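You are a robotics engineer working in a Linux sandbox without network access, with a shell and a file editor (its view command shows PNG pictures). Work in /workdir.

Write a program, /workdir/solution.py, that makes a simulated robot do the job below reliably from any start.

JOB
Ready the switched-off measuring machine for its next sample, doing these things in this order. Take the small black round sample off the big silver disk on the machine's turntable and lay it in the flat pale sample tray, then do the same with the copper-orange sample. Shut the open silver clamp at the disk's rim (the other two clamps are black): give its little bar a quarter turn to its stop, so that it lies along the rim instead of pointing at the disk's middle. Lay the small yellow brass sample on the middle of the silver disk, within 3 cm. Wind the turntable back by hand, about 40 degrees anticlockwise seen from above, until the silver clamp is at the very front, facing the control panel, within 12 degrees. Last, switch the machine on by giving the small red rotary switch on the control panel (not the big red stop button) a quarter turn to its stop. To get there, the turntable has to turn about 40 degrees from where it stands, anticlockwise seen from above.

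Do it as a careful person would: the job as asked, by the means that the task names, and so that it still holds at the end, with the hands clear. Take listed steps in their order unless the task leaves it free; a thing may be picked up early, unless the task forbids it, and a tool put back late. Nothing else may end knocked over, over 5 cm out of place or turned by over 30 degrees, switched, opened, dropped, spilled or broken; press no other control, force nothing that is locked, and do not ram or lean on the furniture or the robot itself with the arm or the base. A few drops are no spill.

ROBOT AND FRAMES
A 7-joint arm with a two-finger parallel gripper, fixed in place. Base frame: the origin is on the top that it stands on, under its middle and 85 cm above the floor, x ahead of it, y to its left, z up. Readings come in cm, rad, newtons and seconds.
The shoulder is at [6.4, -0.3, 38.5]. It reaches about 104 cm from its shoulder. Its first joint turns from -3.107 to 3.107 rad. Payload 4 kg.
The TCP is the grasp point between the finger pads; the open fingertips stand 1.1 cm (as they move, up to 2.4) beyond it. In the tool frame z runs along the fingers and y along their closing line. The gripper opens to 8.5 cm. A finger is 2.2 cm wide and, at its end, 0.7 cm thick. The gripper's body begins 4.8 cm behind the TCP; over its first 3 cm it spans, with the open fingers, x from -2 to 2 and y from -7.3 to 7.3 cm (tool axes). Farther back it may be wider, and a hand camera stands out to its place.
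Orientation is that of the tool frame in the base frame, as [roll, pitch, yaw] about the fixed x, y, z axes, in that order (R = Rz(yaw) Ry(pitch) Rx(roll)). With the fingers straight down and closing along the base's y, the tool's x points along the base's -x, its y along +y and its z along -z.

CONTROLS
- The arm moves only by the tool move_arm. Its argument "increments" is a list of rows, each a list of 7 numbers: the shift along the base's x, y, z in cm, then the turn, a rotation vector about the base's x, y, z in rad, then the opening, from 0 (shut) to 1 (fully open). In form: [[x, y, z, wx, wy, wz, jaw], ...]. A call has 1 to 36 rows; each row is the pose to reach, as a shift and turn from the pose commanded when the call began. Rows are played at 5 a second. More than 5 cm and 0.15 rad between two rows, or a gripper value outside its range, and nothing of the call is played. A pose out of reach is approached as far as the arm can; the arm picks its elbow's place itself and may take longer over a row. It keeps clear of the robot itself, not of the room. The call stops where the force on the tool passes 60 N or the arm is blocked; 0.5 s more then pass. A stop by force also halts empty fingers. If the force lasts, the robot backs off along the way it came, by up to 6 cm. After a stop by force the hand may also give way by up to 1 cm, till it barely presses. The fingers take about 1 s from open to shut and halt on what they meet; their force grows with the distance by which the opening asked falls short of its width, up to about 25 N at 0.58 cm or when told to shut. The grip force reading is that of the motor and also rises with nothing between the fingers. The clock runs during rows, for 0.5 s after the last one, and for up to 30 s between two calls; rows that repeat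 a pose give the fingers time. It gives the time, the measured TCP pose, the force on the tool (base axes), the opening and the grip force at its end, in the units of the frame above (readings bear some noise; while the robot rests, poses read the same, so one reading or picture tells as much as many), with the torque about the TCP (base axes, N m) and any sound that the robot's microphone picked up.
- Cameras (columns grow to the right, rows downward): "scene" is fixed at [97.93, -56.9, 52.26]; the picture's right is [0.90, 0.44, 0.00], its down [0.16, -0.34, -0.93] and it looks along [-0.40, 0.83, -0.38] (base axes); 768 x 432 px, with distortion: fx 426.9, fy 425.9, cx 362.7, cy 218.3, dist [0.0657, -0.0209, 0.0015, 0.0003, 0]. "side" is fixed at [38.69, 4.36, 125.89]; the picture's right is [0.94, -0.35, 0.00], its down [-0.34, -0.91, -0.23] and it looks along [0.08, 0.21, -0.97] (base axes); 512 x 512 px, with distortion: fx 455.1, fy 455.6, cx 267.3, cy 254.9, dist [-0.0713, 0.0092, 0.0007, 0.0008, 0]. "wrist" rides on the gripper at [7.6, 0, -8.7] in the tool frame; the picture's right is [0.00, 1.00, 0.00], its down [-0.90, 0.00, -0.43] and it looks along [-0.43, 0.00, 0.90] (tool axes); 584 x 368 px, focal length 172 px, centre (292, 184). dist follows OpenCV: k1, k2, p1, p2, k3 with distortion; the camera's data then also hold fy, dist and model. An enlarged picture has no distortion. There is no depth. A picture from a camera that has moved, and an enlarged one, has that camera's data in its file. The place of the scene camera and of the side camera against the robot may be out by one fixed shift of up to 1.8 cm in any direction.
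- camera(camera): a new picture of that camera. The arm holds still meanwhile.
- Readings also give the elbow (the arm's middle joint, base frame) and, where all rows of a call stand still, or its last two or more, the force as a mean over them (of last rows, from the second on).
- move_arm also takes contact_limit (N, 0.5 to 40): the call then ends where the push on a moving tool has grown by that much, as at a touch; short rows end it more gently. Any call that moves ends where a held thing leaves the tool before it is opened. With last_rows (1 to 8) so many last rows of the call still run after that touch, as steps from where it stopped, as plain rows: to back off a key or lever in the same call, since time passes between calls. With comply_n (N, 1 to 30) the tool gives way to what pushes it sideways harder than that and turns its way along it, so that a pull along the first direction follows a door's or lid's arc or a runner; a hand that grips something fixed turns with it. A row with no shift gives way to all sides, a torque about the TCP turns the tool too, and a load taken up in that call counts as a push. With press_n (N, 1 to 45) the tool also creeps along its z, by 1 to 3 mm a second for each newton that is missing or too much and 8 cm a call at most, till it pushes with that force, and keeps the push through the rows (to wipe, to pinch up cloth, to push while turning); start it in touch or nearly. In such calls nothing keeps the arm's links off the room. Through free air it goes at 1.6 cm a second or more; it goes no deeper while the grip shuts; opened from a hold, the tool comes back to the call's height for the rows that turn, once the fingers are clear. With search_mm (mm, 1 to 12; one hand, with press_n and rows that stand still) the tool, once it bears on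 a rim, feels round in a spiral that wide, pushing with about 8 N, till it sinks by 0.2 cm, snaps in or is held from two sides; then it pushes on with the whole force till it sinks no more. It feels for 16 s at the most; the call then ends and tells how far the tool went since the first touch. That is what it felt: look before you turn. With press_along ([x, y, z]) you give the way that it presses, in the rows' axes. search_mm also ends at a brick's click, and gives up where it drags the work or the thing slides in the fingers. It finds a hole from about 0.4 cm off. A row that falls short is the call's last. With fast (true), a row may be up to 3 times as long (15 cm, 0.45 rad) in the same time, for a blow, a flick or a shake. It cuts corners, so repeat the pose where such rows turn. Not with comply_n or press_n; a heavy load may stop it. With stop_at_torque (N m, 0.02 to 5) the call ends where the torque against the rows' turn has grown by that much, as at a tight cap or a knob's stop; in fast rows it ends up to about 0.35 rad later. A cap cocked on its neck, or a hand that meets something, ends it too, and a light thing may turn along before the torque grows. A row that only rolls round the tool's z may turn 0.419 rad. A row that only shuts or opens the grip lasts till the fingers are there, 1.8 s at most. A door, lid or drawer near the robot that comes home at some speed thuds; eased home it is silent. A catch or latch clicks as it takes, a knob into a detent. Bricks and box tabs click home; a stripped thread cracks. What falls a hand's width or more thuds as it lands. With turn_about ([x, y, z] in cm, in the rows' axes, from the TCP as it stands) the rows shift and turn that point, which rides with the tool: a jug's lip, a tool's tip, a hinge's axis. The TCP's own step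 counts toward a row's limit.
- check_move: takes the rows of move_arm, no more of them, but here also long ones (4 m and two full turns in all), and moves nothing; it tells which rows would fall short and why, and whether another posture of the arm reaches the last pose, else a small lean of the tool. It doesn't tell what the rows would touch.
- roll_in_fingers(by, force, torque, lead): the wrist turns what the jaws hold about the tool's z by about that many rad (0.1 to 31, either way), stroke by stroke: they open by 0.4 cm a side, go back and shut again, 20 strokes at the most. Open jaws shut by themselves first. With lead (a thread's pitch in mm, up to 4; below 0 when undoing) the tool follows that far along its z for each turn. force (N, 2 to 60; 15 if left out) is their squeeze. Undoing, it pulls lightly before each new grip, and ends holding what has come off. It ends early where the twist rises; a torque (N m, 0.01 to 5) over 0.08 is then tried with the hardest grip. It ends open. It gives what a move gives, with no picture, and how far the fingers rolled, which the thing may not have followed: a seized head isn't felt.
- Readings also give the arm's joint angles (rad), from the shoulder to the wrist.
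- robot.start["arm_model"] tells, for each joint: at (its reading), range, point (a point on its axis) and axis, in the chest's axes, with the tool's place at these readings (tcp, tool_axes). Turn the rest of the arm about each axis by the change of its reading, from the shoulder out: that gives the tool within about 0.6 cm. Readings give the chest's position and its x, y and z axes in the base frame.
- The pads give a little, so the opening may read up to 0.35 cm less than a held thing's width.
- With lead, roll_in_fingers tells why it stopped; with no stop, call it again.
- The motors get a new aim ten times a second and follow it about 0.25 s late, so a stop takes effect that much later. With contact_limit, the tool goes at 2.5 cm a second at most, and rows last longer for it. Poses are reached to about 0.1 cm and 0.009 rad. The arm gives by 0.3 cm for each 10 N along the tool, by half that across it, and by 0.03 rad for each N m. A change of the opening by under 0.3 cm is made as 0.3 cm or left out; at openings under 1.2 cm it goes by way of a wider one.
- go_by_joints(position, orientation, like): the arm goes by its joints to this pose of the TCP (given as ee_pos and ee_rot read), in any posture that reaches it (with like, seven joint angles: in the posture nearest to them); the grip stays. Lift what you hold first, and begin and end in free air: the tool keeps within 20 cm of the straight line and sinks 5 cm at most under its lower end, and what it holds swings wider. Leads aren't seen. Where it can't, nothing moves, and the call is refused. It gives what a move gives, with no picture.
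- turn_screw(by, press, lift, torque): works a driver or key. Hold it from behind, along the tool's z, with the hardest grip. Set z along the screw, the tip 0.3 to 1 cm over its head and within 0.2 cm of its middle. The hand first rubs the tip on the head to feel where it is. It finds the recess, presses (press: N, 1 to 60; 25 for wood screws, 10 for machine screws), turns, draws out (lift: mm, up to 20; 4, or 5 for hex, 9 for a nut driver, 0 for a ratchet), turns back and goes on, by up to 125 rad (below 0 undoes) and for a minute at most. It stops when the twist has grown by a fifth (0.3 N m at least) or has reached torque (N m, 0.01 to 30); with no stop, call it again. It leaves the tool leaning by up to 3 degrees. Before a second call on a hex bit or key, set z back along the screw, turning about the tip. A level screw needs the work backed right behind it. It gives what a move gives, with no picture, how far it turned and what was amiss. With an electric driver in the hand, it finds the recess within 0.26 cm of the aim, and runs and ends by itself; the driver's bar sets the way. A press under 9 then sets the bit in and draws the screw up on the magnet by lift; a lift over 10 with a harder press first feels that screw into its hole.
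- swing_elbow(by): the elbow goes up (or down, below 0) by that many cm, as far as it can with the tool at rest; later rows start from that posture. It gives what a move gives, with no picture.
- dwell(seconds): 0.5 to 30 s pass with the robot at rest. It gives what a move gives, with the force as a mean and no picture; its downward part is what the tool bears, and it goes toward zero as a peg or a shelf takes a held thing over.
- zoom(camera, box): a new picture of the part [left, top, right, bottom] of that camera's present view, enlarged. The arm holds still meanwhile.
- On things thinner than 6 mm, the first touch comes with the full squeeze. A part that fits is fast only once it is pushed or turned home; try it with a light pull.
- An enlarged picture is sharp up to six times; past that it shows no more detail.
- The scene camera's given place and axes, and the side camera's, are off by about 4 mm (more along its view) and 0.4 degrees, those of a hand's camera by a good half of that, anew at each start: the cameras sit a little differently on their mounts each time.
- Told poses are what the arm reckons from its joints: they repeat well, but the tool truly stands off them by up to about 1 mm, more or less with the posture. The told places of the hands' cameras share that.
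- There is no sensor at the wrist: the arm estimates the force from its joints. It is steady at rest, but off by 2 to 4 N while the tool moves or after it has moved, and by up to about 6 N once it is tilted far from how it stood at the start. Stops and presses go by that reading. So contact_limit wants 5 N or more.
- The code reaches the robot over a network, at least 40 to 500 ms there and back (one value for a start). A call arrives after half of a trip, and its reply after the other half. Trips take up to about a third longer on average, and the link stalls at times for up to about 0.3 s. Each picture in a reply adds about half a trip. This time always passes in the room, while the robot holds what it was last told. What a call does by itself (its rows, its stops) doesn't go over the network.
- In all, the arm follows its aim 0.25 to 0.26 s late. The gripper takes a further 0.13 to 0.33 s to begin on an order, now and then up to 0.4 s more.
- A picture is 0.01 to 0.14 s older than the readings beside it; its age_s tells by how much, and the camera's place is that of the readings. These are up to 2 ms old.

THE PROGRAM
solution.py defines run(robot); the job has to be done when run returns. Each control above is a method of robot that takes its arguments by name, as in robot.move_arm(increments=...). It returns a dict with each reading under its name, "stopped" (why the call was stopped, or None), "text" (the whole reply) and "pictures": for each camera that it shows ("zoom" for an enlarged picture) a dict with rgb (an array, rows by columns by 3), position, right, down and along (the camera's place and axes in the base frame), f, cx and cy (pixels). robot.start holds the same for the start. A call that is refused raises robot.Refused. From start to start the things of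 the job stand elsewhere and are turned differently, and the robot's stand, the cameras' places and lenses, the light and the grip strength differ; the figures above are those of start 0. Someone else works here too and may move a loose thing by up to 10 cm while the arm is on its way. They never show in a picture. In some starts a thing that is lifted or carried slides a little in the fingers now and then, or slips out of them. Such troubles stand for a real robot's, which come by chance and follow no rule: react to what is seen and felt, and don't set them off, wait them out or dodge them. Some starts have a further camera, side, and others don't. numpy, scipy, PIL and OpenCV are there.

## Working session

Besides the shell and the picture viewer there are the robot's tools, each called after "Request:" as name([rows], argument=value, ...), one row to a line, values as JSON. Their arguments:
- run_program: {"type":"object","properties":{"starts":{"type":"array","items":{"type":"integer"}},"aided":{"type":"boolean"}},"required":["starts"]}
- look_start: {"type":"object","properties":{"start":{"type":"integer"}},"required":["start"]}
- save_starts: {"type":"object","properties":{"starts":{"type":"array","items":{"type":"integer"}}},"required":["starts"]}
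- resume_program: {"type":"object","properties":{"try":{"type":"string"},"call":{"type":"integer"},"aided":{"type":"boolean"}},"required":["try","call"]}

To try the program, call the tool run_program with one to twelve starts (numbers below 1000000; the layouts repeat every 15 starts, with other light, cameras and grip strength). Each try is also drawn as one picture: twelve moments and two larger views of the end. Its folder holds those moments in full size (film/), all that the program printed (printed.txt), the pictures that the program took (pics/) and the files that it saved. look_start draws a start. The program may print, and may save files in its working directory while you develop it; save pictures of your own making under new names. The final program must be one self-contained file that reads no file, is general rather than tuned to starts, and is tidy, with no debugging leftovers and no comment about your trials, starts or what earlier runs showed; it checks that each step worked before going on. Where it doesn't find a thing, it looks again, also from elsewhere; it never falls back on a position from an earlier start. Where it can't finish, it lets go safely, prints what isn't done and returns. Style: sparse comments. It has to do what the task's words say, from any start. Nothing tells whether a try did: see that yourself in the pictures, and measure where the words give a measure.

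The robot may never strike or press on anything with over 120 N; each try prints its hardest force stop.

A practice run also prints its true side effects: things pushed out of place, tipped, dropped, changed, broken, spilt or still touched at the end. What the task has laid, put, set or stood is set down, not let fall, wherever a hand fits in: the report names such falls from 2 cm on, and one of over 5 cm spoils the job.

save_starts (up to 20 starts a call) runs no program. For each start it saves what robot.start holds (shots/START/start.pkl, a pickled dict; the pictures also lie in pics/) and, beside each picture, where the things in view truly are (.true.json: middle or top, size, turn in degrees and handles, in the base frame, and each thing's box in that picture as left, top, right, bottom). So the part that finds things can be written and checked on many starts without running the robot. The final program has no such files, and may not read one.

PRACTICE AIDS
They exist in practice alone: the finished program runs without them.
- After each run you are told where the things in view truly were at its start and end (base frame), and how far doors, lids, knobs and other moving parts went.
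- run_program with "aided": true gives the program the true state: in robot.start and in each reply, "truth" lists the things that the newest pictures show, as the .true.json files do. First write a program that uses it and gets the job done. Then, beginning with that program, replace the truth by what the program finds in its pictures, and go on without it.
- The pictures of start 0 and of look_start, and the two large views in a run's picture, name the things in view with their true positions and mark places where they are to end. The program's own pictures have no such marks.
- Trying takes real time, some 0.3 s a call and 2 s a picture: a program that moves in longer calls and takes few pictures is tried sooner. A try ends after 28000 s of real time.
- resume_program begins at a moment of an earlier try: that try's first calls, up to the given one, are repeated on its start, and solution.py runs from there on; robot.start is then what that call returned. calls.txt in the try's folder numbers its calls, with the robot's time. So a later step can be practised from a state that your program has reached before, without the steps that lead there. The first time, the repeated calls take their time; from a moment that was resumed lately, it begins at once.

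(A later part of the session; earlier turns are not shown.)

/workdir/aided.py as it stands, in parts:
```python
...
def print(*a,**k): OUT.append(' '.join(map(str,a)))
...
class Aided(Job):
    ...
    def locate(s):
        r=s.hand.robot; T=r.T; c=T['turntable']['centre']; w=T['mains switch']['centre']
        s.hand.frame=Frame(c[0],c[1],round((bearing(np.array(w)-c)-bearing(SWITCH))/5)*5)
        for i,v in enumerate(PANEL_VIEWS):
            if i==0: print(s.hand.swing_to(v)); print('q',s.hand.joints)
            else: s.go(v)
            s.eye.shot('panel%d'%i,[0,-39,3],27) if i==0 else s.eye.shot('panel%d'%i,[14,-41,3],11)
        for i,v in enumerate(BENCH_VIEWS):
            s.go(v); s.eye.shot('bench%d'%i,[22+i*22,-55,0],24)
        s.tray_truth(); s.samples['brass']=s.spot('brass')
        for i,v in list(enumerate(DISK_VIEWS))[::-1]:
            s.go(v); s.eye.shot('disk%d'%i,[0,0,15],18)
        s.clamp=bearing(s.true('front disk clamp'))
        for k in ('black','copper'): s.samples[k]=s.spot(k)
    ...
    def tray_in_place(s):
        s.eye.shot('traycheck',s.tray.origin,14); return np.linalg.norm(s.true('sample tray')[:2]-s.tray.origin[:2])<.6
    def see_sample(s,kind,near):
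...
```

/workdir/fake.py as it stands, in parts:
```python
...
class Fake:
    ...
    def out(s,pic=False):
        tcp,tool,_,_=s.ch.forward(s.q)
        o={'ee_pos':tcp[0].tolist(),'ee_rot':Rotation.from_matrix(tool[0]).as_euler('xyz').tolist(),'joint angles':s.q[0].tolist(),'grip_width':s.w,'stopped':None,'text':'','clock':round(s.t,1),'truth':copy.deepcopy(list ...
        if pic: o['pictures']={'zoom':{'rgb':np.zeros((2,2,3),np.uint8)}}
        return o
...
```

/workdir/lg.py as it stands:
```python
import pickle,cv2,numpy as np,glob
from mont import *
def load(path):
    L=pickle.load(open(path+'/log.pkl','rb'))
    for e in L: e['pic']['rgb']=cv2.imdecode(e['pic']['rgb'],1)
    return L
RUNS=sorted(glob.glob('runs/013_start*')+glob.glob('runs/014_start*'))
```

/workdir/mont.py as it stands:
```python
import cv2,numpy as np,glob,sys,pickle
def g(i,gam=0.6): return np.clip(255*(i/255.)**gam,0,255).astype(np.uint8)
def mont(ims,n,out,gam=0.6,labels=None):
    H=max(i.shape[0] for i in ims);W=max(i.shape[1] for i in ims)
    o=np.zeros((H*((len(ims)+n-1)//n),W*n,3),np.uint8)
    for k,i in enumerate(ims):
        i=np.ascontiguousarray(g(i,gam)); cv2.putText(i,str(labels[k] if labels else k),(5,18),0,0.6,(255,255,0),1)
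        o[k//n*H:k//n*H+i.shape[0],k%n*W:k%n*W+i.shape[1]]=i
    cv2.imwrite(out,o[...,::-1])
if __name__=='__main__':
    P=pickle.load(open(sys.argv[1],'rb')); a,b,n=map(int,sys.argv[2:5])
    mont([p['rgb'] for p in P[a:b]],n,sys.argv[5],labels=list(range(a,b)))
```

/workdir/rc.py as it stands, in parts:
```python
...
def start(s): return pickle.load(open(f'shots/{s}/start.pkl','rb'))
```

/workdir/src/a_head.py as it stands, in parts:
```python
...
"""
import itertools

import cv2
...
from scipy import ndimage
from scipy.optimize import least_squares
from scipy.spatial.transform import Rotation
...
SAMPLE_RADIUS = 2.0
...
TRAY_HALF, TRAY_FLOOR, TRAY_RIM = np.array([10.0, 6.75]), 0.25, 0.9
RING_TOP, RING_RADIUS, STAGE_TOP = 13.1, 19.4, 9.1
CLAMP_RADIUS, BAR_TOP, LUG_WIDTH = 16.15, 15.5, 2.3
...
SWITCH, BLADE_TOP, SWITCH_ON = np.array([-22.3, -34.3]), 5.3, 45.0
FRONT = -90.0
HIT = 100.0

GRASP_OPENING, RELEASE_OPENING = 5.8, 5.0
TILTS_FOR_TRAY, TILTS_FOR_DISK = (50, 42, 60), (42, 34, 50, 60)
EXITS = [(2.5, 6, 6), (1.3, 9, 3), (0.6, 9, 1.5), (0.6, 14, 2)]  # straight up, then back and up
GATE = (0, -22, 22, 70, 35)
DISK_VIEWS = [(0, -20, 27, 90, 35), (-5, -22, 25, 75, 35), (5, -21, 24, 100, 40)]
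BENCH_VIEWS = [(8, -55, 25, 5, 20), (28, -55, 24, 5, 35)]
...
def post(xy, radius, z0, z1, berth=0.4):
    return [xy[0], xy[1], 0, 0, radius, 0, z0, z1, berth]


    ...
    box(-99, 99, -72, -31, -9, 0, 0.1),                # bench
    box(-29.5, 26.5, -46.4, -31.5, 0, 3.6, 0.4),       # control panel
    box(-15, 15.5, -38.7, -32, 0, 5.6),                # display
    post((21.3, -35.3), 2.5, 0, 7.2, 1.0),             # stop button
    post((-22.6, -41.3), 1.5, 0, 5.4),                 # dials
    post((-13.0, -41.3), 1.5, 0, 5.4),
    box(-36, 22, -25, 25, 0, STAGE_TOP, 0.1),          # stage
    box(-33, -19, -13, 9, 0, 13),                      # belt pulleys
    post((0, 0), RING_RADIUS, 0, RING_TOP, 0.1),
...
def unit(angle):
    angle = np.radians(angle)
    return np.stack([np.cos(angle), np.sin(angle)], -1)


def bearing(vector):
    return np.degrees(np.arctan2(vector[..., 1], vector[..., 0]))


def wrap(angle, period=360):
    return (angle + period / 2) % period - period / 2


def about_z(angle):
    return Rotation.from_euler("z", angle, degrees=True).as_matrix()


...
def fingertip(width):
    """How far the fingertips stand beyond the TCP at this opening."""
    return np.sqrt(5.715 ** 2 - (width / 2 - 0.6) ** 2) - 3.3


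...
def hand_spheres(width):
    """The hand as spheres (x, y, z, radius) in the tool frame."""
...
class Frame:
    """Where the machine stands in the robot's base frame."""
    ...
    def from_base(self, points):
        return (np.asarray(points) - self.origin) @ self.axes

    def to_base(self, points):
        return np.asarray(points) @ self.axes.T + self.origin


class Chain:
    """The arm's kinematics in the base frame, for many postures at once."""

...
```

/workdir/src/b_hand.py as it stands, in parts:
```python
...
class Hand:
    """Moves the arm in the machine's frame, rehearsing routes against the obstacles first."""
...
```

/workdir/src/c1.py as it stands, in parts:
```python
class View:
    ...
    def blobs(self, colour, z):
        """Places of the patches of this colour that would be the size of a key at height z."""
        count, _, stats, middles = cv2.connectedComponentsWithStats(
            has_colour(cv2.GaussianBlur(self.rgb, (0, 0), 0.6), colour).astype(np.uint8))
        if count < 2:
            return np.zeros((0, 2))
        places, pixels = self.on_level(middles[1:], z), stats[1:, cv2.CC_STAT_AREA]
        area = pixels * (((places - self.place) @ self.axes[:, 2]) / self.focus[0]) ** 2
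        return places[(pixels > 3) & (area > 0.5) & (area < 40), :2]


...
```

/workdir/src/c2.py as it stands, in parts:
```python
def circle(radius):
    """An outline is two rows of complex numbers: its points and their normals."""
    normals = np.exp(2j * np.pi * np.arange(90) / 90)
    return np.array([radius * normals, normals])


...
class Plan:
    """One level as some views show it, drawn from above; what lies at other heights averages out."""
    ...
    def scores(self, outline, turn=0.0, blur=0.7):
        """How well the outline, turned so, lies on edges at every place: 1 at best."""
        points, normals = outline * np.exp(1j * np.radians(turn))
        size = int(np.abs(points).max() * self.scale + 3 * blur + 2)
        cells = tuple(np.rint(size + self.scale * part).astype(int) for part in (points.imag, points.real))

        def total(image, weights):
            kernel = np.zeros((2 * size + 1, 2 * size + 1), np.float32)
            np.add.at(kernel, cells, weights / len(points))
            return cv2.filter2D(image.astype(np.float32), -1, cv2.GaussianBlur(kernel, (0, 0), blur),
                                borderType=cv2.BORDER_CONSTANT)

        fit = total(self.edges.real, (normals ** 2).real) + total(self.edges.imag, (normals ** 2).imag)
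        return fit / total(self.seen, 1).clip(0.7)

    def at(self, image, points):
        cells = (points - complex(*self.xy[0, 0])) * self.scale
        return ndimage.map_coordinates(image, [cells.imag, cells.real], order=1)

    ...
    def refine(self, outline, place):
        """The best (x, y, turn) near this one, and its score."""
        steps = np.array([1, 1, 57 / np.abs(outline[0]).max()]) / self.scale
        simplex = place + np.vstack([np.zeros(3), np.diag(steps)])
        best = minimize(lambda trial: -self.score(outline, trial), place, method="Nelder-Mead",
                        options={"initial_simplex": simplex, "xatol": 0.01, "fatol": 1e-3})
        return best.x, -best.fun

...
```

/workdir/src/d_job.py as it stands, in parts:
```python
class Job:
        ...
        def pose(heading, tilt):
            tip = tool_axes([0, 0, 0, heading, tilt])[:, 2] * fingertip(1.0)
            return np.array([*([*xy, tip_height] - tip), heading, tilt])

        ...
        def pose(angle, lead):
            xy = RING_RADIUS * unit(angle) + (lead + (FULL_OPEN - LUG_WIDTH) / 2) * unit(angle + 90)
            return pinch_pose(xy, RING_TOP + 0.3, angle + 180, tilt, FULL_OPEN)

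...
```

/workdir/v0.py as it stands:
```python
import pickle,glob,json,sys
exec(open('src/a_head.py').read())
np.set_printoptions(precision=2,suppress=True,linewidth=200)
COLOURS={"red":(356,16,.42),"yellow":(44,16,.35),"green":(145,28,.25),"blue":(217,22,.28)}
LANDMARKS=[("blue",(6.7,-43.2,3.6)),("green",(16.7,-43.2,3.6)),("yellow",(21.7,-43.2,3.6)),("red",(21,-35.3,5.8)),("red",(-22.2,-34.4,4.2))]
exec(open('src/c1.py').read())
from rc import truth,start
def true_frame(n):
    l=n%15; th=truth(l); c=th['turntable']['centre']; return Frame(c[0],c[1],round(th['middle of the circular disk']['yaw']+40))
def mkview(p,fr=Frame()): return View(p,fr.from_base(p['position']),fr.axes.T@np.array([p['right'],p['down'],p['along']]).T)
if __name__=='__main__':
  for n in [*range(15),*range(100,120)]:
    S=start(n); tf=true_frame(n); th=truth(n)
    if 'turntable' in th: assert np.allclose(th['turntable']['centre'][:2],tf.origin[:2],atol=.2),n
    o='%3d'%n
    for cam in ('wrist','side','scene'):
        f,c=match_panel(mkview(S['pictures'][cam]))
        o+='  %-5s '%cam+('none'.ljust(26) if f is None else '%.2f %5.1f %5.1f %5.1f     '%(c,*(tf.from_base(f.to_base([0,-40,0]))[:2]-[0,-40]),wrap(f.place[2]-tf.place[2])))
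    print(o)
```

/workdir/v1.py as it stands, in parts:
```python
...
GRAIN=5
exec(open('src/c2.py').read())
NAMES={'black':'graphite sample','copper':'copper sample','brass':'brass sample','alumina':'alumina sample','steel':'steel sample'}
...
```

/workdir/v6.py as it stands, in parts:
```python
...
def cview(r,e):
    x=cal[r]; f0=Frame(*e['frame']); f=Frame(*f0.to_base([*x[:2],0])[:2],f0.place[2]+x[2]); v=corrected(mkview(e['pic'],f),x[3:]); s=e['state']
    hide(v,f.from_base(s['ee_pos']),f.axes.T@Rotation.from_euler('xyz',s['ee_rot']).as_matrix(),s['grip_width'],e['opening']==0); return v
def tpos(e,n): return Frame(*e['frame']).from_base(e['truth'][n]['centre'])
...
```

View /workdir/pics/m1.png

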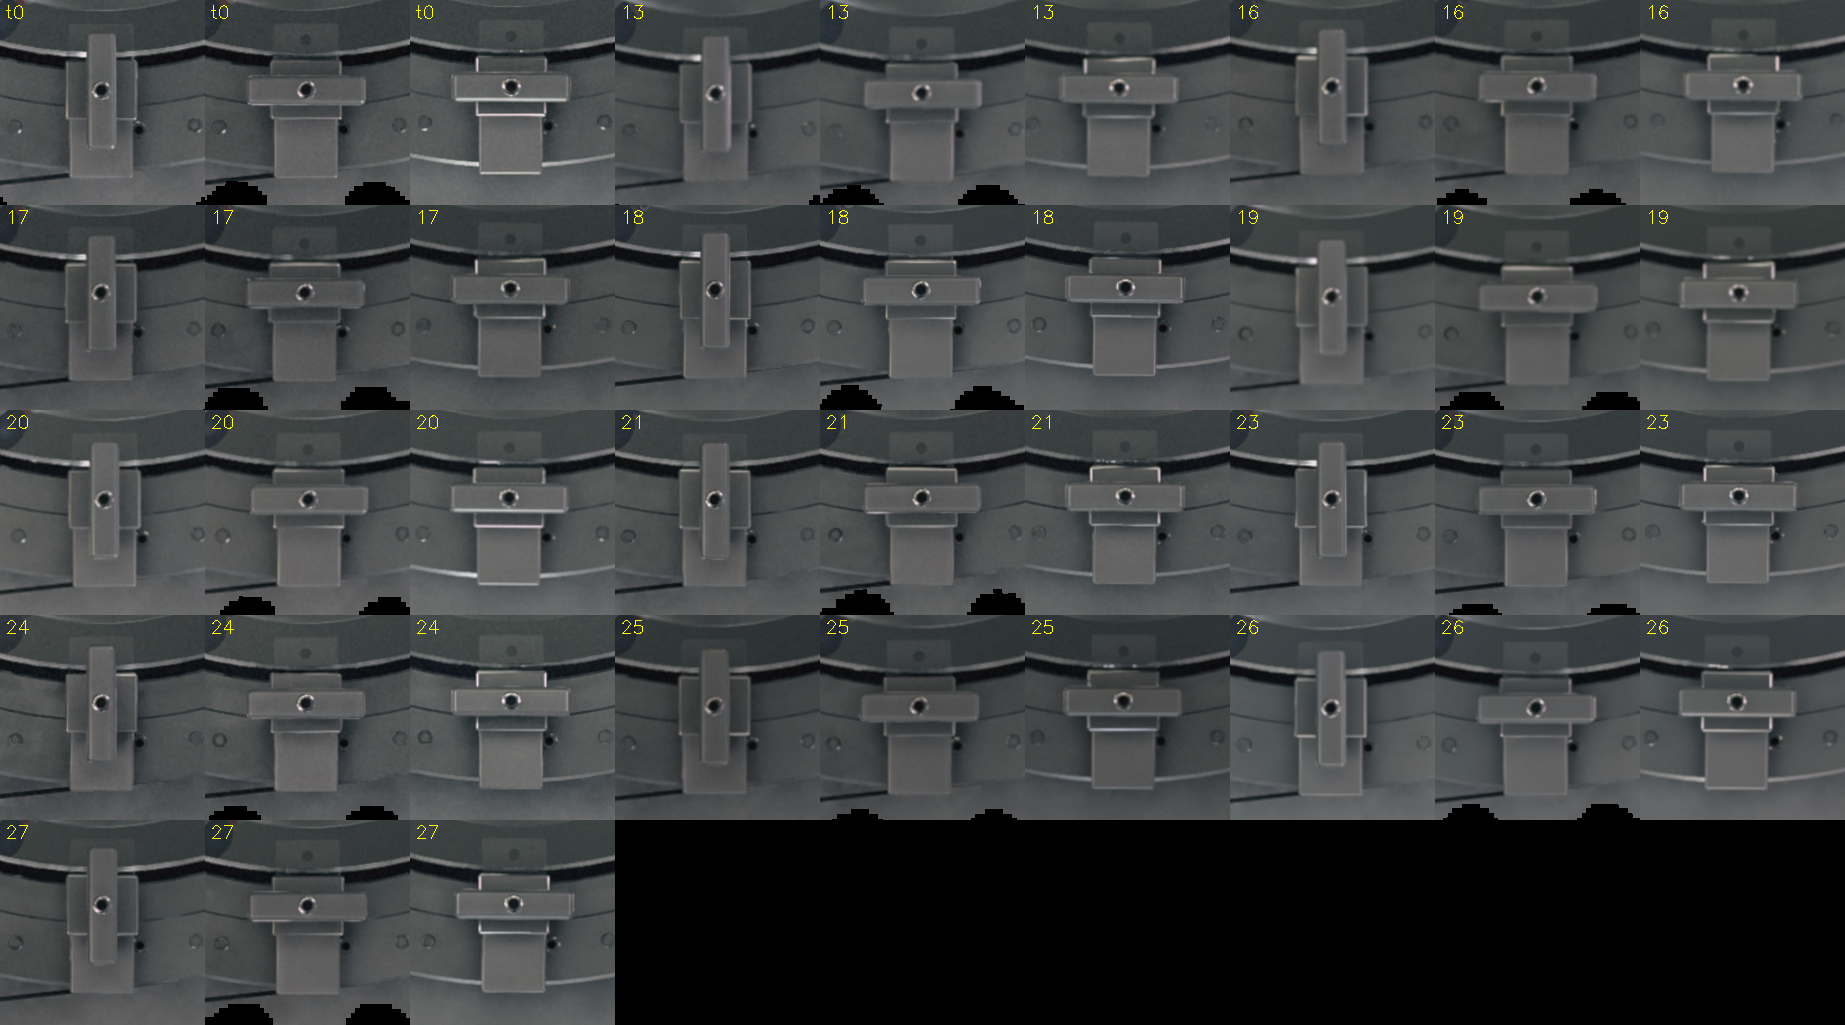

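View /workdir/pics/m2.png

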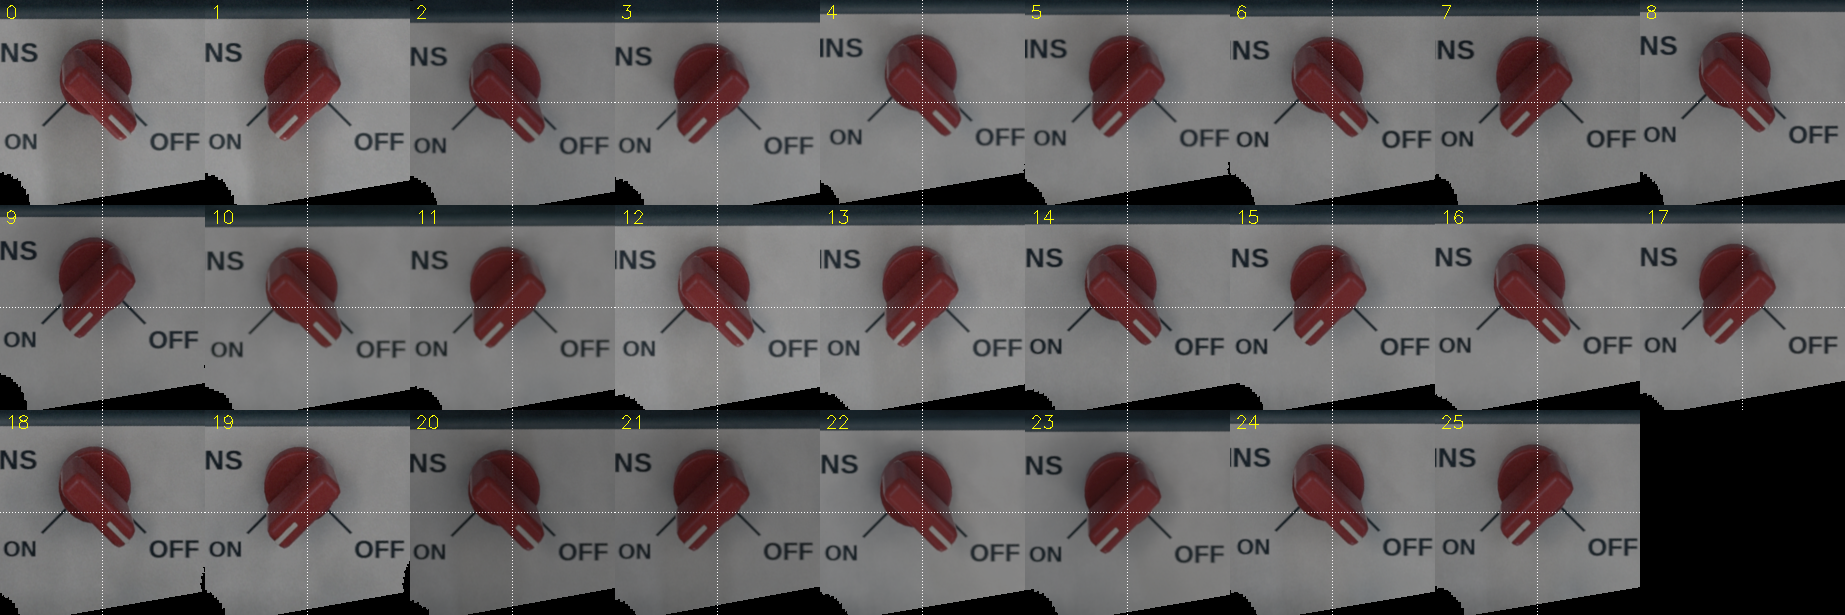

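```bash
cd /workdir && cat > v8.py <<'E'
from v6 import *
from mont import mont
ims=[]
for r in RUNS[2:5]:
    L=load(r); E=[e for e in L if e['tag']=='switch']
    for e,a in zip(E[:2],(-45,-135)):
        v=cview(r,e); f=Frame(*SWITCH,a); v.place=f.from_base(v.place); v.axes=f.axes.T@v.axes
        p=Plan([v],np.zeros(2),2.5,5.27,80); im=(p.rgb[::-1]*1.4).clip(0,255).astype('u1').copy(); im[::40,::4]=255; im[::4,::40]=255; ims.append(im)
for r in RUNS[2:5]:
    L=load(r); e=[e for e in L if e['tag']=='tray'][0]
    v=cview(r,e); t=tpos(e,'sample tray'); f=Frame(*t[:2],e['truth']['sample tray']['yaw']-e['frame'][2]); v.place=f.from_base(v.place); v.axes=f.axes.T@v.axes
    p=Plan([v],np.array([9,6]),2.5,.9,80); im=(p.rgb[::-1]*1.2).clip(0,255).astype('u1').copy(); im[::40,::4]=255; im[::4,::40]=255; ims.append(im)
mont(ims,3,'pics/m2.png',gam=.85)
E
python3 v8.py
```

```text
(no output)
```

View /workdir/pics/m2.png

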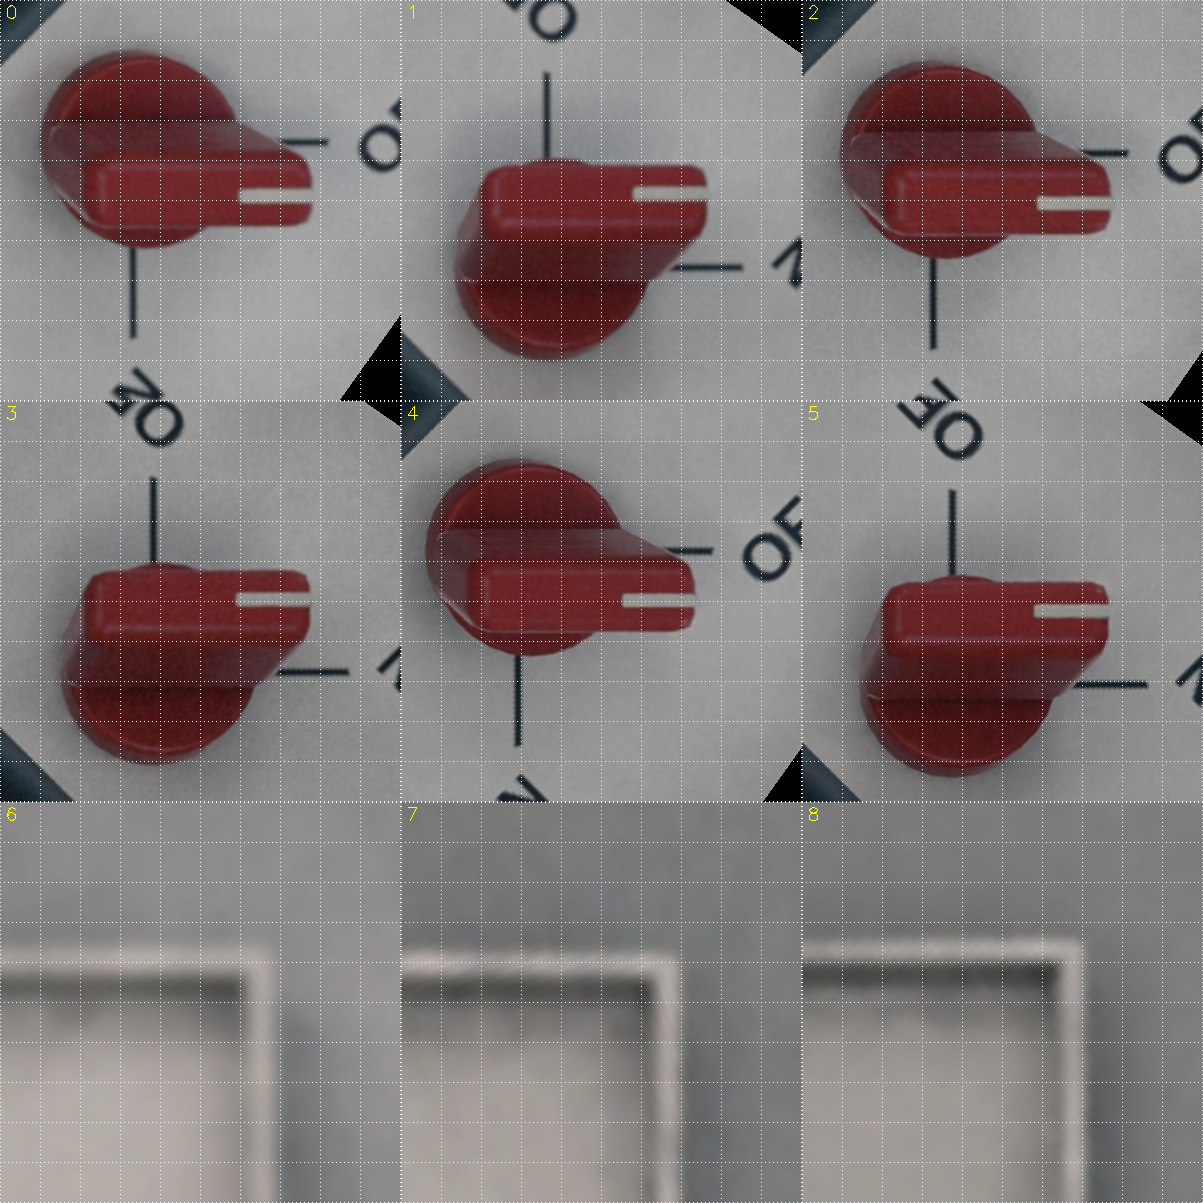

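```bash
cd /workdir && mkdir -p old && cp -r src old/src_aided && cp aided.py fake.py old/ && mv src/c1.py src/c2.py old/ && sed -i "s#src/c1.py#old/c1.py#; s#src/a_head.py#old/src_aided/a_head.py#" v0.py && sed -i "s#src/c2.py#old/c2.py#" v1.py && cat > src/c_eye.py <<'E'


def has_colour(rgb, colour):
    hsv = cv2.cvtColor(np.float32(rgb).reshape(-1, 1, 3), cv2.COLOR_RGB2HSV).reshape(np.shape(rgb))
    hue, spread, saturation = COLOURS[colour]
    return (np.abs(wrap(hsv[..., 0] - hue)) < spread) & (hsv[..., 1] > saturation)


def circle(radius, count=90):
    """An outline is two rows of complex numbers: its points and their normals."""
    normals = np.exp(2j * np.pi * np.arange(count) / count)
    return np.array([radius * normals, normals])


def rectangle(half_x, half_y, step, middle=0.0):
    sides = []
    for normal, across, length in ((1, half_x, half_y), (1j, half_y, half_x)):
        points = normal * (across + 1j * np.arange(step / 2 - length, length, step))
        sides += [[middle + sign * points, np.full(len(points), normal)] for sign in (-1, 1)]
    return np.hstack(sides)


SAMPLE_OUTLINE = circle(SAMPLE_RADIUS - 0.03)
TRAY_OUTLINE = np.hstack([rectangle(*(TRAY_HALF - inset), 0.15) for inset in (0, 0.3)])
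BAR_OUTLINE = np.hstack([rectangle(1.9, 0.46, 0.05), circle(0.21, 80)])
BLADE_OUTLINE = np.hstack([rectangle(1.38, 0.42, 0.05), rectangle(0.45, 0.085, 0.02, middle=0.9)])
CORNER_OUTLINE = np.hstack([[way * np.arange(0.3, 3, 0.1), np.full(27, 1j * way)] for way in (1, -1j)])
PANEL_MARKS = [(circle(1.13), (x, -43.2, 3.7)) for x in (6.63, 11.63, 16.63, 21.63)]
PANEL_MARKS += [(circle(2.7), (20.95, -35.27, 3.1)), (CORNER_OUTLINE, (-29.3, -32.2, 3.1))]


class View:
    """A picture, and its camera as it stands in the machine's frame."""

    def __init__(self, picture, frame):
        self.place = frame.from_base(picture["position"])
        self.axes = frame.axes.T @ np.transpose([picture[axis] for axis in ("right", "down", "along")])
        self.focus = np.array([picture["f"], picture.get("fy", picture["f"])])
        self.middle = np.array([picture["cx"], picture["cy"]]) - 0.5
        self.distortion = np.array(picture.get("dist", np.zeros(5)), float)
        rgb = np.float32(picture["rgb"]) + 4
        level = rgb.mean(2, keepdims=True)
        self.rgb = rgb / np.median((rgb / level)[level[..., 0] >= np.median(level)], axis=0)
        self.clear = np.ones(rgb.shape[:2], np.uint8)

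    def moved(self, place, axes):
        view = copy.copy(self)
        view.place, view.axes = place, axes
        return view

    def corrected(self, error):
        """The view with its camera shifted and turned in its own axes."""
        turn = Rotation.from_rotvec(error[3:], degrees=True).as_matrix()
        return self.moved(self.place + self.axes @ error[:3], self.axes @ turn)

    def hide(self, middles, radii):
        rows, columns = self.clear.shape
        rays = self.rays(np.dstack(np.meshgrid(np.arange(1.5, columns, 4), np.arange(1.5, rows, 4))))
        rays /= np.linalg.norm(rays, axis=1, keepdims=True)
        towards = middles - self.place
        clear = (rays @ towards.T < np.sqrt((towards ** 2).sum(1) - radii ** 2)).all(1)
        self.clear = cv2.resize(np.uint8(clear).reshape(-1, len(np.arange(1.5, columns, 4))), (columns, rows))

    def project(self, points):
        seen = (np.asarray(points, float) - self.place) @ self.axes
        x, y = np.moveaxis(seen[..., :2] / seen[..., 2:].clip(0.1), -1, 0).clip(-3, 3)
        k1, k2, p1, p2, _ = self.distortion
        square = (x * x + y * y).clip(max=2)
        radial = 1 + k1 * square + k2 * square ** 2 + 2 * (p1 * y + p2 * x)
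        return np.stack([x * radial + p2 * square, y * radial + p1 * square], -1) * self.focus + self.middle

    def rays(self, pixels):
        flat = (np.reshape(pixels, (-1, 1, 2)) - self.middle) / self.focus
        flat = cv2.undistortPoints(flat, np.eye(3), self.distortion)[:, 0]
        return np.column_stack([flat, np.ones(len(flat))]) @ self.axes.T

    def on_level(self, pixels, z):
        rays = self.rays(pixels)
        return self.place + rays * ((z - self.place[2]) / rays[:, 2].clip(max=-1e-3))[:, None]

    def patches(self, colour, z):
        """Places of the patches of this colour that would be the size of a key at height z."""
        mask = has_colour(cv2.GaussianBlur(self.rgb, (0, 0), 0.6), colour)
        _, _, stats, middles = cv2.connectedComponentsWithStats(np.uint8(mask))
        places, pixels = self.on_level(middles, z), stats[:, cv2.CC_STAT_AREA]
        area = pixels * ((places - self.place) @ self.axes[:, 2] / self.focus[0]) ** 2
        return places[(pixels > 3) & (area > 0.5) & (area < 40), :2]


class Plan:
    """One level as a view shows it, drawn from above at scale pixels to the cm.

    Edges are kept as complex numbers with twice the edge's angle, and of length 1 where distinct.
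    """

    def __init__(self, view, middle, half, z, scale):
        steps = np.arange(-round(half * scale), round(half * scale) + 1) / scale
        self.xy, self.scale = np.dstack(np.meshgrid(steps, steps)) + middle[:2], scale
        pixels = np.float32(view.project(np.dstack([self.xy, np.full(self.xy.shape[:2], z)])))
        self.seen = cv2.remap(view.clear, pixels, None, cv2.INTER_NEAREST, borderValue=0) > 0

        def typical(values):
            return np.median(values[self.seen]) if self.seen.any() else 1.0

        blur = max(0.5, 0.4 * typical(np.hypot(*np.gradient(pixels[..., 0]))))
        self.rgb = cv2.remap(cv2.GaussianBlur(view.rgb, (0, 0), blur), pixels, None, cv2.INTER_LINEAR,
                             borderMode=cv2.BORDER_REPLICATE)
        soft = cv2.GaussianBlur(np.sqrt(self.rgb), (0, 0), 0.7)
        edges = ((cv2.Scharr(soft, -1, 1, 0) + 1j * cv2.Scharr(soft, -1, 0, 1)) ** 2).sum(2)
        strength = np.abs(edges)
        self.edges = self.seen * edges / (ndimage.maximum_filter(strength, 3) + 5 * typical(strength) + 0.1)

    def scores(self, outline, turn=0.0):
        """How well the outline, turned so, lies on edges at every place: 1 at best."""
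        points, normals = outline * np.exp(1j * np.radians(turn))
        size = int(np.abs(points).max() * self.scale) + 4
        cells = tuple(np.rint(size + self.scale * part).astype(int) for part in (points.imag, points.real))

        def total(image, weights):
            kernel = np.zeros((2 * size + 1, 2 * size + 1), np.float32)
            np.add.at(kernel, cells, weights / len(points))
            kernel = cv2.GaussianBlur(kernel, (0, 0), 0.7)
            return cv2.filter2D(np.float32(image), -1, kernel, borderType=cv2.BORDER_CONSTANT)

        fit = total(self.edges.real, (normals ** 2).real) + total(self.edges.imag, (normals ** 2).imag)
        return fit / total(self.seen, 1).clip(0.7)

    def score(self, outline, place):
        points, normals = outline * np.exp(1j * np.radians(place[2]))
        cells = (points + complex(*(place[:2] - self.xy[0, 0]))) * self.scale
        edges, seen = (ndimage.map_coordinates(image, [cells.imag, cells.real], order=1)
                       for image in (self.edges, self.seen))
        return (edges / normals ** 2).real.mean() / max(seen.mean(), 0.7)

    def refine(self, outline, place):
        """The best (x, y, turn) near this one, and its score."""
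        steps = np.array([1, 1, 57 / np.abs(outline[0]).max()]) / self.scale
        options = {"initial_simplex": place + np.vstack([np.zeros(3), np.diag(steps)]), "xatol": 0.02, "fatol": 1e-3}
        best = minimize(lambda trial: -self.score(outline, trial), place, method="Nelder-Mead", options=options)
        return best.x, -best.fun

    def rounds(self, least):
        """The places of sample-sized round tops, the most distinct first."""
        scores = self.scores(SAMPLE_OUTLINE)
        peaks = (scores == ndimage.maximum_filter(scores, 4 * self.scale + 1)) & (scores > 0.65 * least)
        found = [self.refine(SAMPLE_OUTLINE, [*xy, 0]) for xy in self.xy[peaks]]
        return [place[:2] for place, score in sorted(found, key=lambda item: -item[1]) if score > least]

    def colours(self, xy, inner, outer):
        """The colours in a ring about a place, from dark to bright."""
        distance = np.linalg.norm(self.xy - xy, axis=2)
        rgb = self.rgb[(distance >= inner) & (distance < outer) & self.seen]
        return rgb[rgb.sum(1).argsort()] if len(rgb) else np.ones((1, 3))

    def brightness(self, xy, inner, outer):
        return np.median(self.colours(xy, inner, outer).mean(1))

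    def kind_at(self, xy, on_disk):
        """Which sample a round top is by its colour, if any. The disk is nearly as dark as the black one."""
        colours = self.colours(xy, 0, 1.6)
        unblinded = np.median(colours[:len(colours) // 3 + 1], axis=0)
        for kind in ("copper", "brass"):
            if has_colour(unblinded, kind):
                return kind
        dark = self.brightness(xy, 0, 1.6) < (1.0 if on_disk else 0.53) * self.brightness(xy, 3, 4.4)
        plain = colours[len(colours) * 9 // 10].sum() < 1.6 * unblinded.sum()
        return "black" if dark and plain and unblinded[0] < 1.1 * unblinded[2] else None


def search(view, outline, middle, reach, turns, scale):
    """The (x, y, turn) within reach of a place, and at its height, where the outline fits best, and its score."""
    plan = Plan(view, middle, reach + np.abs(outline[0]).max() + 0.3, middle[2], scale)
    near = np.linalg.norm(plan.xy - middle[:2], axis=2) <= reach
    scores = np.array([plan.scores(outline, turn)[near] for turn in turns])
    turn, cell = np.unravel_index(scores.argmax(), scores.shape)
    return plan.refine(outline, [*plan.xy[near][cell], turns[turn]])


def match_panel(view):
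    """Where the machine stands in the view's frame, by the pattern of the panel's coloured controls."""
    marks = np.array([place for _, place in COLOURED_CONTROLS])
    seen = [view.patches(colour, place[2]) for colour, place in COLOURED_CONTROLS]
    best, best_cost = None, 1.6
    for i, j in itertools.combinations(range(len(marks)), 2):
        span = (marks[j] - marks[i])[:2]
        for a, b in itertools.product(seen[i], seen[j]):
            if abs(np.linalg.norm(b - a) / np.linalg.norm(span) - 1) > 0.2:
                continue
            turn = bearing(b - a) - bearing(span)
            guess = (marks @ about_z(turn).T)[:, :2]
            origin = (a + b - guess[i] - guess[j]) / 2
            misses = [np.linalg.norm(spots - spot - origin, axis=1).min(initial=2.5) for spots, spot in zip(seen, guess)]
            cost = np.square(np.divide(misses, 2.5)).sum()
            if cost < best_cost:
                best, best_cost = Frame(*origin, turn), cost
    return best


def match_tray(view, middle, reach):
    rough, _ = search(view, TRAY_OUTLINE, [*middle[:2], TRAY_RIM], reach, range(0, 180, 3), 4)
    place, score = search(view, TRAY_OUTLINE, [*rough[:2], TRAY_RIM], 0.6, rough[2] + np.arange(-2, 2.1), 10)
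    return place if score > 0.36 else None


def match_clamp(view, angle):
    """The silver clamp's pivot near this bearing, and how far its bar is from lying along the rim."""
    place, score = search(view, BAR_OUTLINE, [*(CLAMP_RADIUS * unit(angle)), BAR_TOP], 4.5, range(0, 180, 6), 16)
    plan, pivot = Plan(view, place, 3, BAR_TOP, 16), place[:2]
    silver = plan.brightness(pivot, 0.35, 0.45) > max(1.5 * plan.brightness(pivot, 0, 0.12),
                                                      0.6 * plan.brightness(pivot, 2, 3))
    if score > 0.33 and silver and abs(np.linalg.norm(pivot) - CLAMP_RADIUS) < 0.8:
        return pivot, wrap(place[2] - bearing(pivot) - 135, 180) + 45
    return None


def match_switch(view):
    """The red switch's pivot, and how far it has yet to turn."""
    place, score = search(view, BLADE_OUTLINE, [*SWITCH, BLADE_TOP], 1.2, SWITCH_ON + np.arange(170, 281, 5), 25)
    colours = Plan(view, place, 1, BLADE_TOP, 16).colours(place[:2], 0, 0.3)
    if score > 0.33 and has_colour(np.median(colours, axis=0), "red"):
        return place[:2], place[2] - SWITCH_ON - 180
    return None


class Eye:
    """Takes pictures in the machine's frame."""

    def __init__(self, robot, hand):
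        self.robot, self.hand = robot, hand
        self.first = View(robot.start["pictures"]["wrist"], Frame())
        self.mount = (self.first.place - robot.start["ee_pos"]) @ hand.turn, hand.turn.T @ self.first.axes
        self.mount_error = np.zeros(6)

    def overviews(self):
        """Pictures of the whole scene: those from the start, then enlarged parts."""
        pictures = self.robot.start["pictures"]
        cameras = [camera for camera in ("wrist", "side", "scene") if camera in pictures]
        for camera in cameras:
            yield View(pictures[camera], Frame())
        for camera, i, j in itertools.product(cameras[::-1], (0, 1), (1, 0)):
            rows, columns = np.shape(pictures[camera]["rgb"])[:2]
            box = [i * columns // 3, j * rows // 3, (i + 2) * columns // 3, (j + 2) * rows // 3]
            yield View(self.robot.zoom(camera=camera, box=box)["pictures"]["zoom"], Frame())

    def look(self, middle=None, half=0.0):
        """A picture from the hand camera, enlarged about a place if one is given, with the hand blanked out."""
        hand = self.hand
        tcp, axes = hand.pose[:3], hand.frame.axes.T @ hand.turn
        size = np.array(self.first.clear.shape[::-1])
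        low, high = np.zeros(2), size
        if middle is not None:
            rim = middle + np.column_stack([half * unit(np.arange(0, 360, 15)), np.zeros(24)])
            pixels = self.first.moved(tcp + axes @ self.mount[0], axes @ self.mount[1]).project(rim)
            low, high = pixels.min(0).clip(0, size - 60), pixels.max(0).clip(60, size)
        reply = self.robot.zoom(camera="wrist", box=[int(edge) for edge in (*low, *high)])
        view = View(reply["pictures"]["zoom"], hand.frame).corrected(self.mount_error)
        spheres = hand_spheres(hand.width)
        if hand.loaded:
            spheres = np.vstack([spheres, [-1.1, 0, fingertip(hand.width), SAMPLE_RADIUS + 0.4]])
        spheres = spheres[spheres[:, 2] > -9]
        view.hide(tcp + spheres[:, :3] @ axes.T, spheres[:, 3] + 0.4)
        return view

    def calibrate(self, views):
        """Fits the machine's frame and the hand camera's mounting to the panel's marks; tells whether they fit."""
        sightings = []
        for view, (outline, mark) in itertools.product(views, PANEL_MARKS):
            place, score = search(view, outline, mark, 1.2, [0], 14)
            if score > 0.45:
                sightings.append((view, view.project([*place[:2], mark[2]]), mark))

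        def misfit(values):
            frame, error = Frame(*values[:3]), values[3:]
            misses = [(frame.from_base(view.corrected(error).on_level(pixel, mark[2])[0]) - mark)[:2] / 0.08
                      for view, pixel, mark in sightings]
            return np.concatenate([*misses, error / [0.17, 0.17, 0.3, 0.2, 0.2, 0.2], values[:3] / [1, 1, 0.7]])

        if len(sightings) < 6:
            return False
        fit = least_squares(misfit, np.zeros(9), loss="soft_l1")
        if np.median(np.abs(fit.fun)) > 2:
            return False
        self.hand.frame, self.mount_error = self.hand.frame.then(Frame(*fit.x[:3])), fit.x[3:]
        return True
E
python3 - <<'E'
s=open('/workdir/src/a_head.py').read()
s=s.replace("import itertools\n","import copy\nimport itertools\n").replace("import least_squares","import least_squares, minimize")
s=s.replace('''HIT = 100.0
''','''HIT = 100.0

COLOURS = {"red": (356, 16, 0.42), "yellow": (44, 16, 0.35), "green": (145, 28, 0.25), "blue": (217, 22, 0.28),
           "copper": (18, 10, 0.4), "brass": (45, 15, 0.4)}  # hue, its spread, least saturation
COLOURED_CONTROLS = [("blue", (6.6, -43.2, 3.6)), ("green", (16.6, -43.2, 3.6)), ("yellow", (21.6, -43.2, 3.6)),
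                     ("red", (21.0, -35.3, 5.8)), ("red", (-22.3, -34.3, 4.2))]
''')
s=s.replace("RING_TOP, RING_RADIUS, STAGE_TOP = 13.1, 19.4, 9.1","RING_TOP, RING_RADIUS, STAGE_TOP, PANEL_TOP = 13.1, 19.4, 9.1, 3.0")
s=s.replace('''    box(-29.5, 26.5, -46.4, -31.5, 0, 3.6, 0.4),       # control panel
''','''    box(-29.5, 26.5, -46.4, -31.5, 0, PANEL_TOP, 0.4),  # control panel
    box(-8.1, 1.7, -45.9, -39.4, 0, 3.8, 0.4),         # its keys
    box(5.4, 22.9, -44.4, -42, 0, 3.8, 0.4),
''')
s=s.replace('''    post((-13.0, -41.3), 1.5, 0, 5.4),
''','''    post((-13.0, -41.3), 1.5, 0, 5.4),
    post(SWITCH, 1.5, 0, BLADE_TOP),
''')
s=s.replace('''        return np.asarray(points) @ self.axes.T + self.origin
''','''        return np.asarray(points) @ self.axes.T + self.origin

    def then(self, inner):
        return Frame(*self.to_base(inner.origin)[:2], self.place[2] + inner.place[2])
''')
open('/workdir/src/a_head.py','w').write(s)
E
cat > w0.py <<'E'
import pickle,glob,sys,time,os,collections
exec(''.join(open('src/'+n+'.py').read() for n in ('a_head','b_hand','c_eye')))
np.set_printoptions(precision=2,suppress=True,linewidth=200)
from lg import load,RUNS
from rc import start
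from mont import mont
NAMES={'black':'graphite sample','copper':'copper sample','brass':'brass sample','alumina':'alumina sample','steel':'steel sample'}
class Replay:
    def __init__(s): s.start=start(0)
    def zoom(s,**k): return {'pictures':{'zoom':s.e['pic']}}
R=Replay(); H=Hand(R); EY=Eye(R,H)
def look(e):
    R.e=e; H.state=e['state']; H.opening=e['opening']; return EY.look()
def setup(L):
    EY.mount_error=np.zeros(6); H.frame=Frame(*L[0]['frame']).then(Frame(2,-2,2))
    H.frame=H.frame.then(match_panel(look(L[0]))); ok=EY.calibrate([look(e) for e in L[:4]]); assert ok
def tpos(e,n): return Frame(*e['frame']).from_base(e['truth'][n]['centre'])
E
cat > w1.py <<'E'
from w0 import *
import w0
G=collections.defaultdict(list); old=search; last=[]
def spy(*a): r=old(*a); last.append(r[1]); return r
w0.search=spy
for r in RUNS:
    L=load(r); setup(L); print(r[-7:],np.subtract(H.frame.place,L[0]['frame']),EY.mount_error)
    for i,e in enumerate(L):
        if e['cam']!='wrist': continue
        v=look(e); t0=time.time()
        if e['tag']=='clamp':
            t=tpos(e,'front disk clamp'); m=match_clamp(v,bearing(t)+8); sc=last[-1]
            G['clamp'].append((sc,*((9,99) if m is None else (np.linalg.norm(m[0]-t[:2]),abs(m[1]-e['truth']['front disk clamp']['now']))),time.time()-t0))
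            m=match_clamp(v,bearing(t)-24); G['noclamp'].append((last[-1],m is not None))
        if e['tag']=='switch':
            m=match_switch(v); G['switch'].append((last[-1],*((9,99) if m is None else (np.linalg.norm(m[0]-SWITCH),abs(m[1]-90+e['truth']['mains switch']['now']))),time.time()-t0))
        if e['tag'] in('tray','traycheck','bench0','bench1') and 'sample tray' in e['truth']:
            t=tpos(e,'sample tray'); yaw=e['truth']['sample tray']['yaw']-e['frame'][2]
            m=match_tray(v,v.on_level([292,184],0)[0],25)
            p=Plan(v,t,13,.9,5); o=TRAY_OUTLINE[0]*np.exp(1j*np.radians(yaw)); vis=ndimage.map_coordinates(p.seen*1.,[(o.imag+13)*5,(o.real+13)*5],order=0).mean()
            a=(last[-1],last[-2],vis,*((9,99) if m is None else (np.linalg.norm(m[:2]-t[:2]),abs(wrap(m[2]-yaw,180)))),time.time()-t0); G[e['tag']].append(a)
            if a[3]>.4: print('   ',i,e['tag'],np.array(a))
for k,a in G.items(): a=np.array(a,float); print(k,len(a),'min',a.min(0),'med',np.median(a,0),'max',a.max(0))
E
time python3 w1.py
```

```text
_start0 [ 0.03 -0.09 -0.05] [-0.15 -0.   -0.02  0.   -0.15  0.09]
    3 bench0 [0.56 0.52 0.83 1.03 0.09 0.72]
    4 bench1 [0.52 0.49 0.98 0.84 0.14 0.7 ]
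    16 traycheck [0.65 0.53 0.76 0.9  0.09 0.72]
start13 [-0.02 -0.15 -0.25] [ 0.04  0.28 -0.17  0.01 -0.16  0.25]
    3 bench0 [ 0.29  0.55  0.14  9.   99.    0.72]
    4 bench1 [0.58 0.48 1.   0.84 0.57 0.75]
    10 tray [0.65 0.43 0.89 0.67 0.69 0.73]
    11 traycheck [0.67 0.43 0.78 0.76 0.7  0.67]
    15 tray [0.64 0.43 0.9  0.71 0.66 0.73]
    16 traycheck [0.69 0.45 0.79 1.03 0.82 0.7 ]
start16 [ 0.1  -0.08  0.01] [ 0.11 -0.01 -0.04  0.09 -0.12  0.14]
    3 bench0 [0.46 0.52 0.45 1.27 0.31 0.62]
    4 bench1 [0.55 0.53 1.   1.16 0.44 0.72]
    10 tray [0.62 0.56 1.   0.88 0.22 0.69]
    11 traycheck [0.61 0.55 0.81 1.08 0.3  0.68]
    15 tray [0.61 0.55 1.   0.88 0.14 0.71]
    16 traycheck [0.57 0.58 0.79 1.54 0.36 0.73]
start17 [ 0.15 -0.18 -0.09] [-0.08  0.14  0.1   0.12  0.07 -0.07]
    3 bench0 [0.47 0.56 0.58 1.21 0.08 0.63]
    4 bench1 [0.51 0.54 1.   0.85 0.18 0.7 ]
    12 tray [0.56 0.55 1.   0.85 0.07 0.7 ]
    13 traycheck [0.63 0.55 0.83 0.88 0.19 0.68]
    17 tray [0.54 0.53 1.   0.83 0.14 0.68]
    18 traycheck [0.52 0.6  0.77 1.12 0.2  0.71]
start18 [ 0.01 -0.13  0.22] [-0.06  0.07  0.09 -0.    0.06  0.15]
    3 bench0 [0.52 0.53 0.63 0.95 0.11 0.64]
    4 bench1 [0.53 0.46 1.   0.75 0.42 0.69]
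    10 tray [0.63 0.47 0.95 0.51 0.36 0.68]
    15 tray [0.62 0.48 0.96 0.48 0.35 0.71]
start19 [-0.06  0.09 -0.16] [-0.06  0.08  0.07  0.    0.   -0.01]
    3 bench0 [ 0.35  0.51  0.22  9.   99.    0.68]
    4 bench1 [0.58 0.49 1.   0.97 0.58 0.69]
    10 tray [0.64 0.47 0.89 0.88 0.55 0.74]
    11 traycheck [0.63 0.46 0.75 0.95 0.5  0.73]
    17 tray [0.63 0.47 0.89 0.84 0.58 0.71]
    20 tray [0.62 0.47 0.9  0.87 0.53 0.71]
    21 traycheck [0.67 0.49 0.83 1.09 0.58 0.71]
start20 [-0.17  0.22 -0.02] [-0.02  0.01 -0.1   0.07  0.25  0.03]
    3 bench0 [ 0.26  0.47  0.    9.   99.    0.69]
    4 bench1 [0.55 0.47 1.   1.36 0.56 0.7 ]
    16 traycheck [ 0.23  0.26  0.38  9.   99.    0.63]
start21 [-0.    0.02 -0.14] [-0.11  0.05  0.23 -0.04 -0.17  0.04]
    3 bench0 [ 0.29  0.49  0.05  9.   99.    0.63]
    4 bench1 [0.53 0.54 1.   1.23 0.14 0.73]
    10 tray [0.66 0.54 0.98 0.71 0.11 0.7 ]
    11 traycheck [0.57 0.52 0.75 0.93 0.15 0.69]
    15 tray [0.64 0.54 0.97 0.69 0.05 0.7 ]
    16 traycheck [0.59 0.56 0.83 0.94 0.09 0.72]
start22 [-0.01 -0.22  0.02] [-0.06 -0.03 -0.61  0.06 -0.02 -0.  ]
    3 bench0 [0.55 0.53 1.   0.79 0.15 0.7 ]
    10 tray [0.59 0.51 1.   0.79 0.15 0.71]
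start23 [ 0.06  0.21 -0.04] [-0.22 -0.01  0.57 -0.03 -0.02 -0.15]
    3 bench0 [ 0.3   0.51  0.41  9.   99.    0.64]
    4 bench1 [0.56 0.52 1.   1.12 0.34 0.7 ]
    10 tray [0.63 0.52 1.   0.83 0.11 0.71]
    11 traycheck [0.61 0.58 0.75 1.12 0.1  0.62]
    15 tray [0.62 0.51 1.   0.79 0.12 0.66]
start24 [0.16 0.08 0.05] [ 0.02  0.04 -0.45 -0.03 -0.21  0.06]
    3 bench0 [ 0.34  0.52  0.13  9.   99.    0.69]
    4 bench1 [0.54 0.51 1.   1.14 0.02 0.71]
    10 tray [0.55 0.51 1.   0.77 0.   0.71]
    11 traycheck [0.57 0.49 0.8  0.89 0.07 0.73]
    15 tray [0.52 0.49 1.   0.77 0.03 0.72]
    16 traycheck [0.53 0.56 0.83 0.96 0.06 0.74]
start25 [ 0.11  0.11 -0.17] [ 0.05 -0.04  0.    0.14 -0.13  0.01]
    3 bench0 [0.43 0.58 0.57 0.53 0.01 0.64]
    4 bench1 [0.41 0.56 1.   0.98 1.12 0.67]
    15 tray [0.41 0.5  1.   0.7  1.23 0.69]
start26 [ 0.07 -0.04 -0.19] [-0.09 -0.01 -0.04 -0.11  0.    0.48]
    3 bench0 [0.52 0.56 0.61 1.31 0.06 0.64]
    4 bench1 [0.49 0.56 1.   1.31 0.14 0.65]
    10 tray [0.7  0.53 1.   0.8  0.24 0.72]
    11 traycheck [0.67 0.5  0.68 0.8  0.15 0.63]
    15 tray [0.61 0.55 1.   0.81 0.3  0.73]
start27 [-0.2   0.03  0.19] [ 0.12  0.1   0.12 -0.01 -0.01 -0.04]
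    3 bench0 [ 0.32  0.45  0.34  9.   99.    0.67]
    4 bench1 [0.54 0.55 1.   1.17 0.4  0.69]
    10 tray [0.61 0.57 1.   0.75 0.25 0.69]
    11 traycheck [0.7  0.52 0.74 0.87 0.29 0.63]
    15 tray [0.6  0.56 1.   0.79 0.35 0.71]
bench0 14 min [0.26 0.45 0.   0.53 0.01 0.62] med [ 0.39  0.52  0.43  5.15 49.66  0.66] max [ 0.56  0.58  1.    9.   99.    0.72]
bench1 14 min [0.41 0.42 0.72 0.25 0.02 0.63] med [0.54 0.51 1.   1.05 0.37 0.7 ] max [0.67 0.56 1.   1.36 1.12 0.75]
tray 28 min [0.41 0.43 0.88 0.03 0.   0.66] med [0.62 0.52 1.   0.77 0.25 0.71] max [0.79 0.57 1.   0.88 1.23 0.77]
traycheck 26 min [0.23 0.26 0.38 0.06 0.06 0.62] med [0.63 0.51 0.76 0.88 0.27 0.68] max [ 0.81  0.6   0.83  9.   99.    0.74]
clamp 52 min [0.47 0.04 0.   0.16] med [0.59 0.19 0.48 0.18] max [0.67 0.34 1.36 0.2 ]
noclamp 52 min [0.27 0.  ] med [0.31 0.  ] max [0.42 0.  ]
switch 26 min [0.55 0.02 0.02 0.1 ] med [0.58 0.14 0.21 0.12] max [0.62 0.24 1.   0.13]
real	1m32.561s
user	1m55.109s
sys	0m0.164s
```

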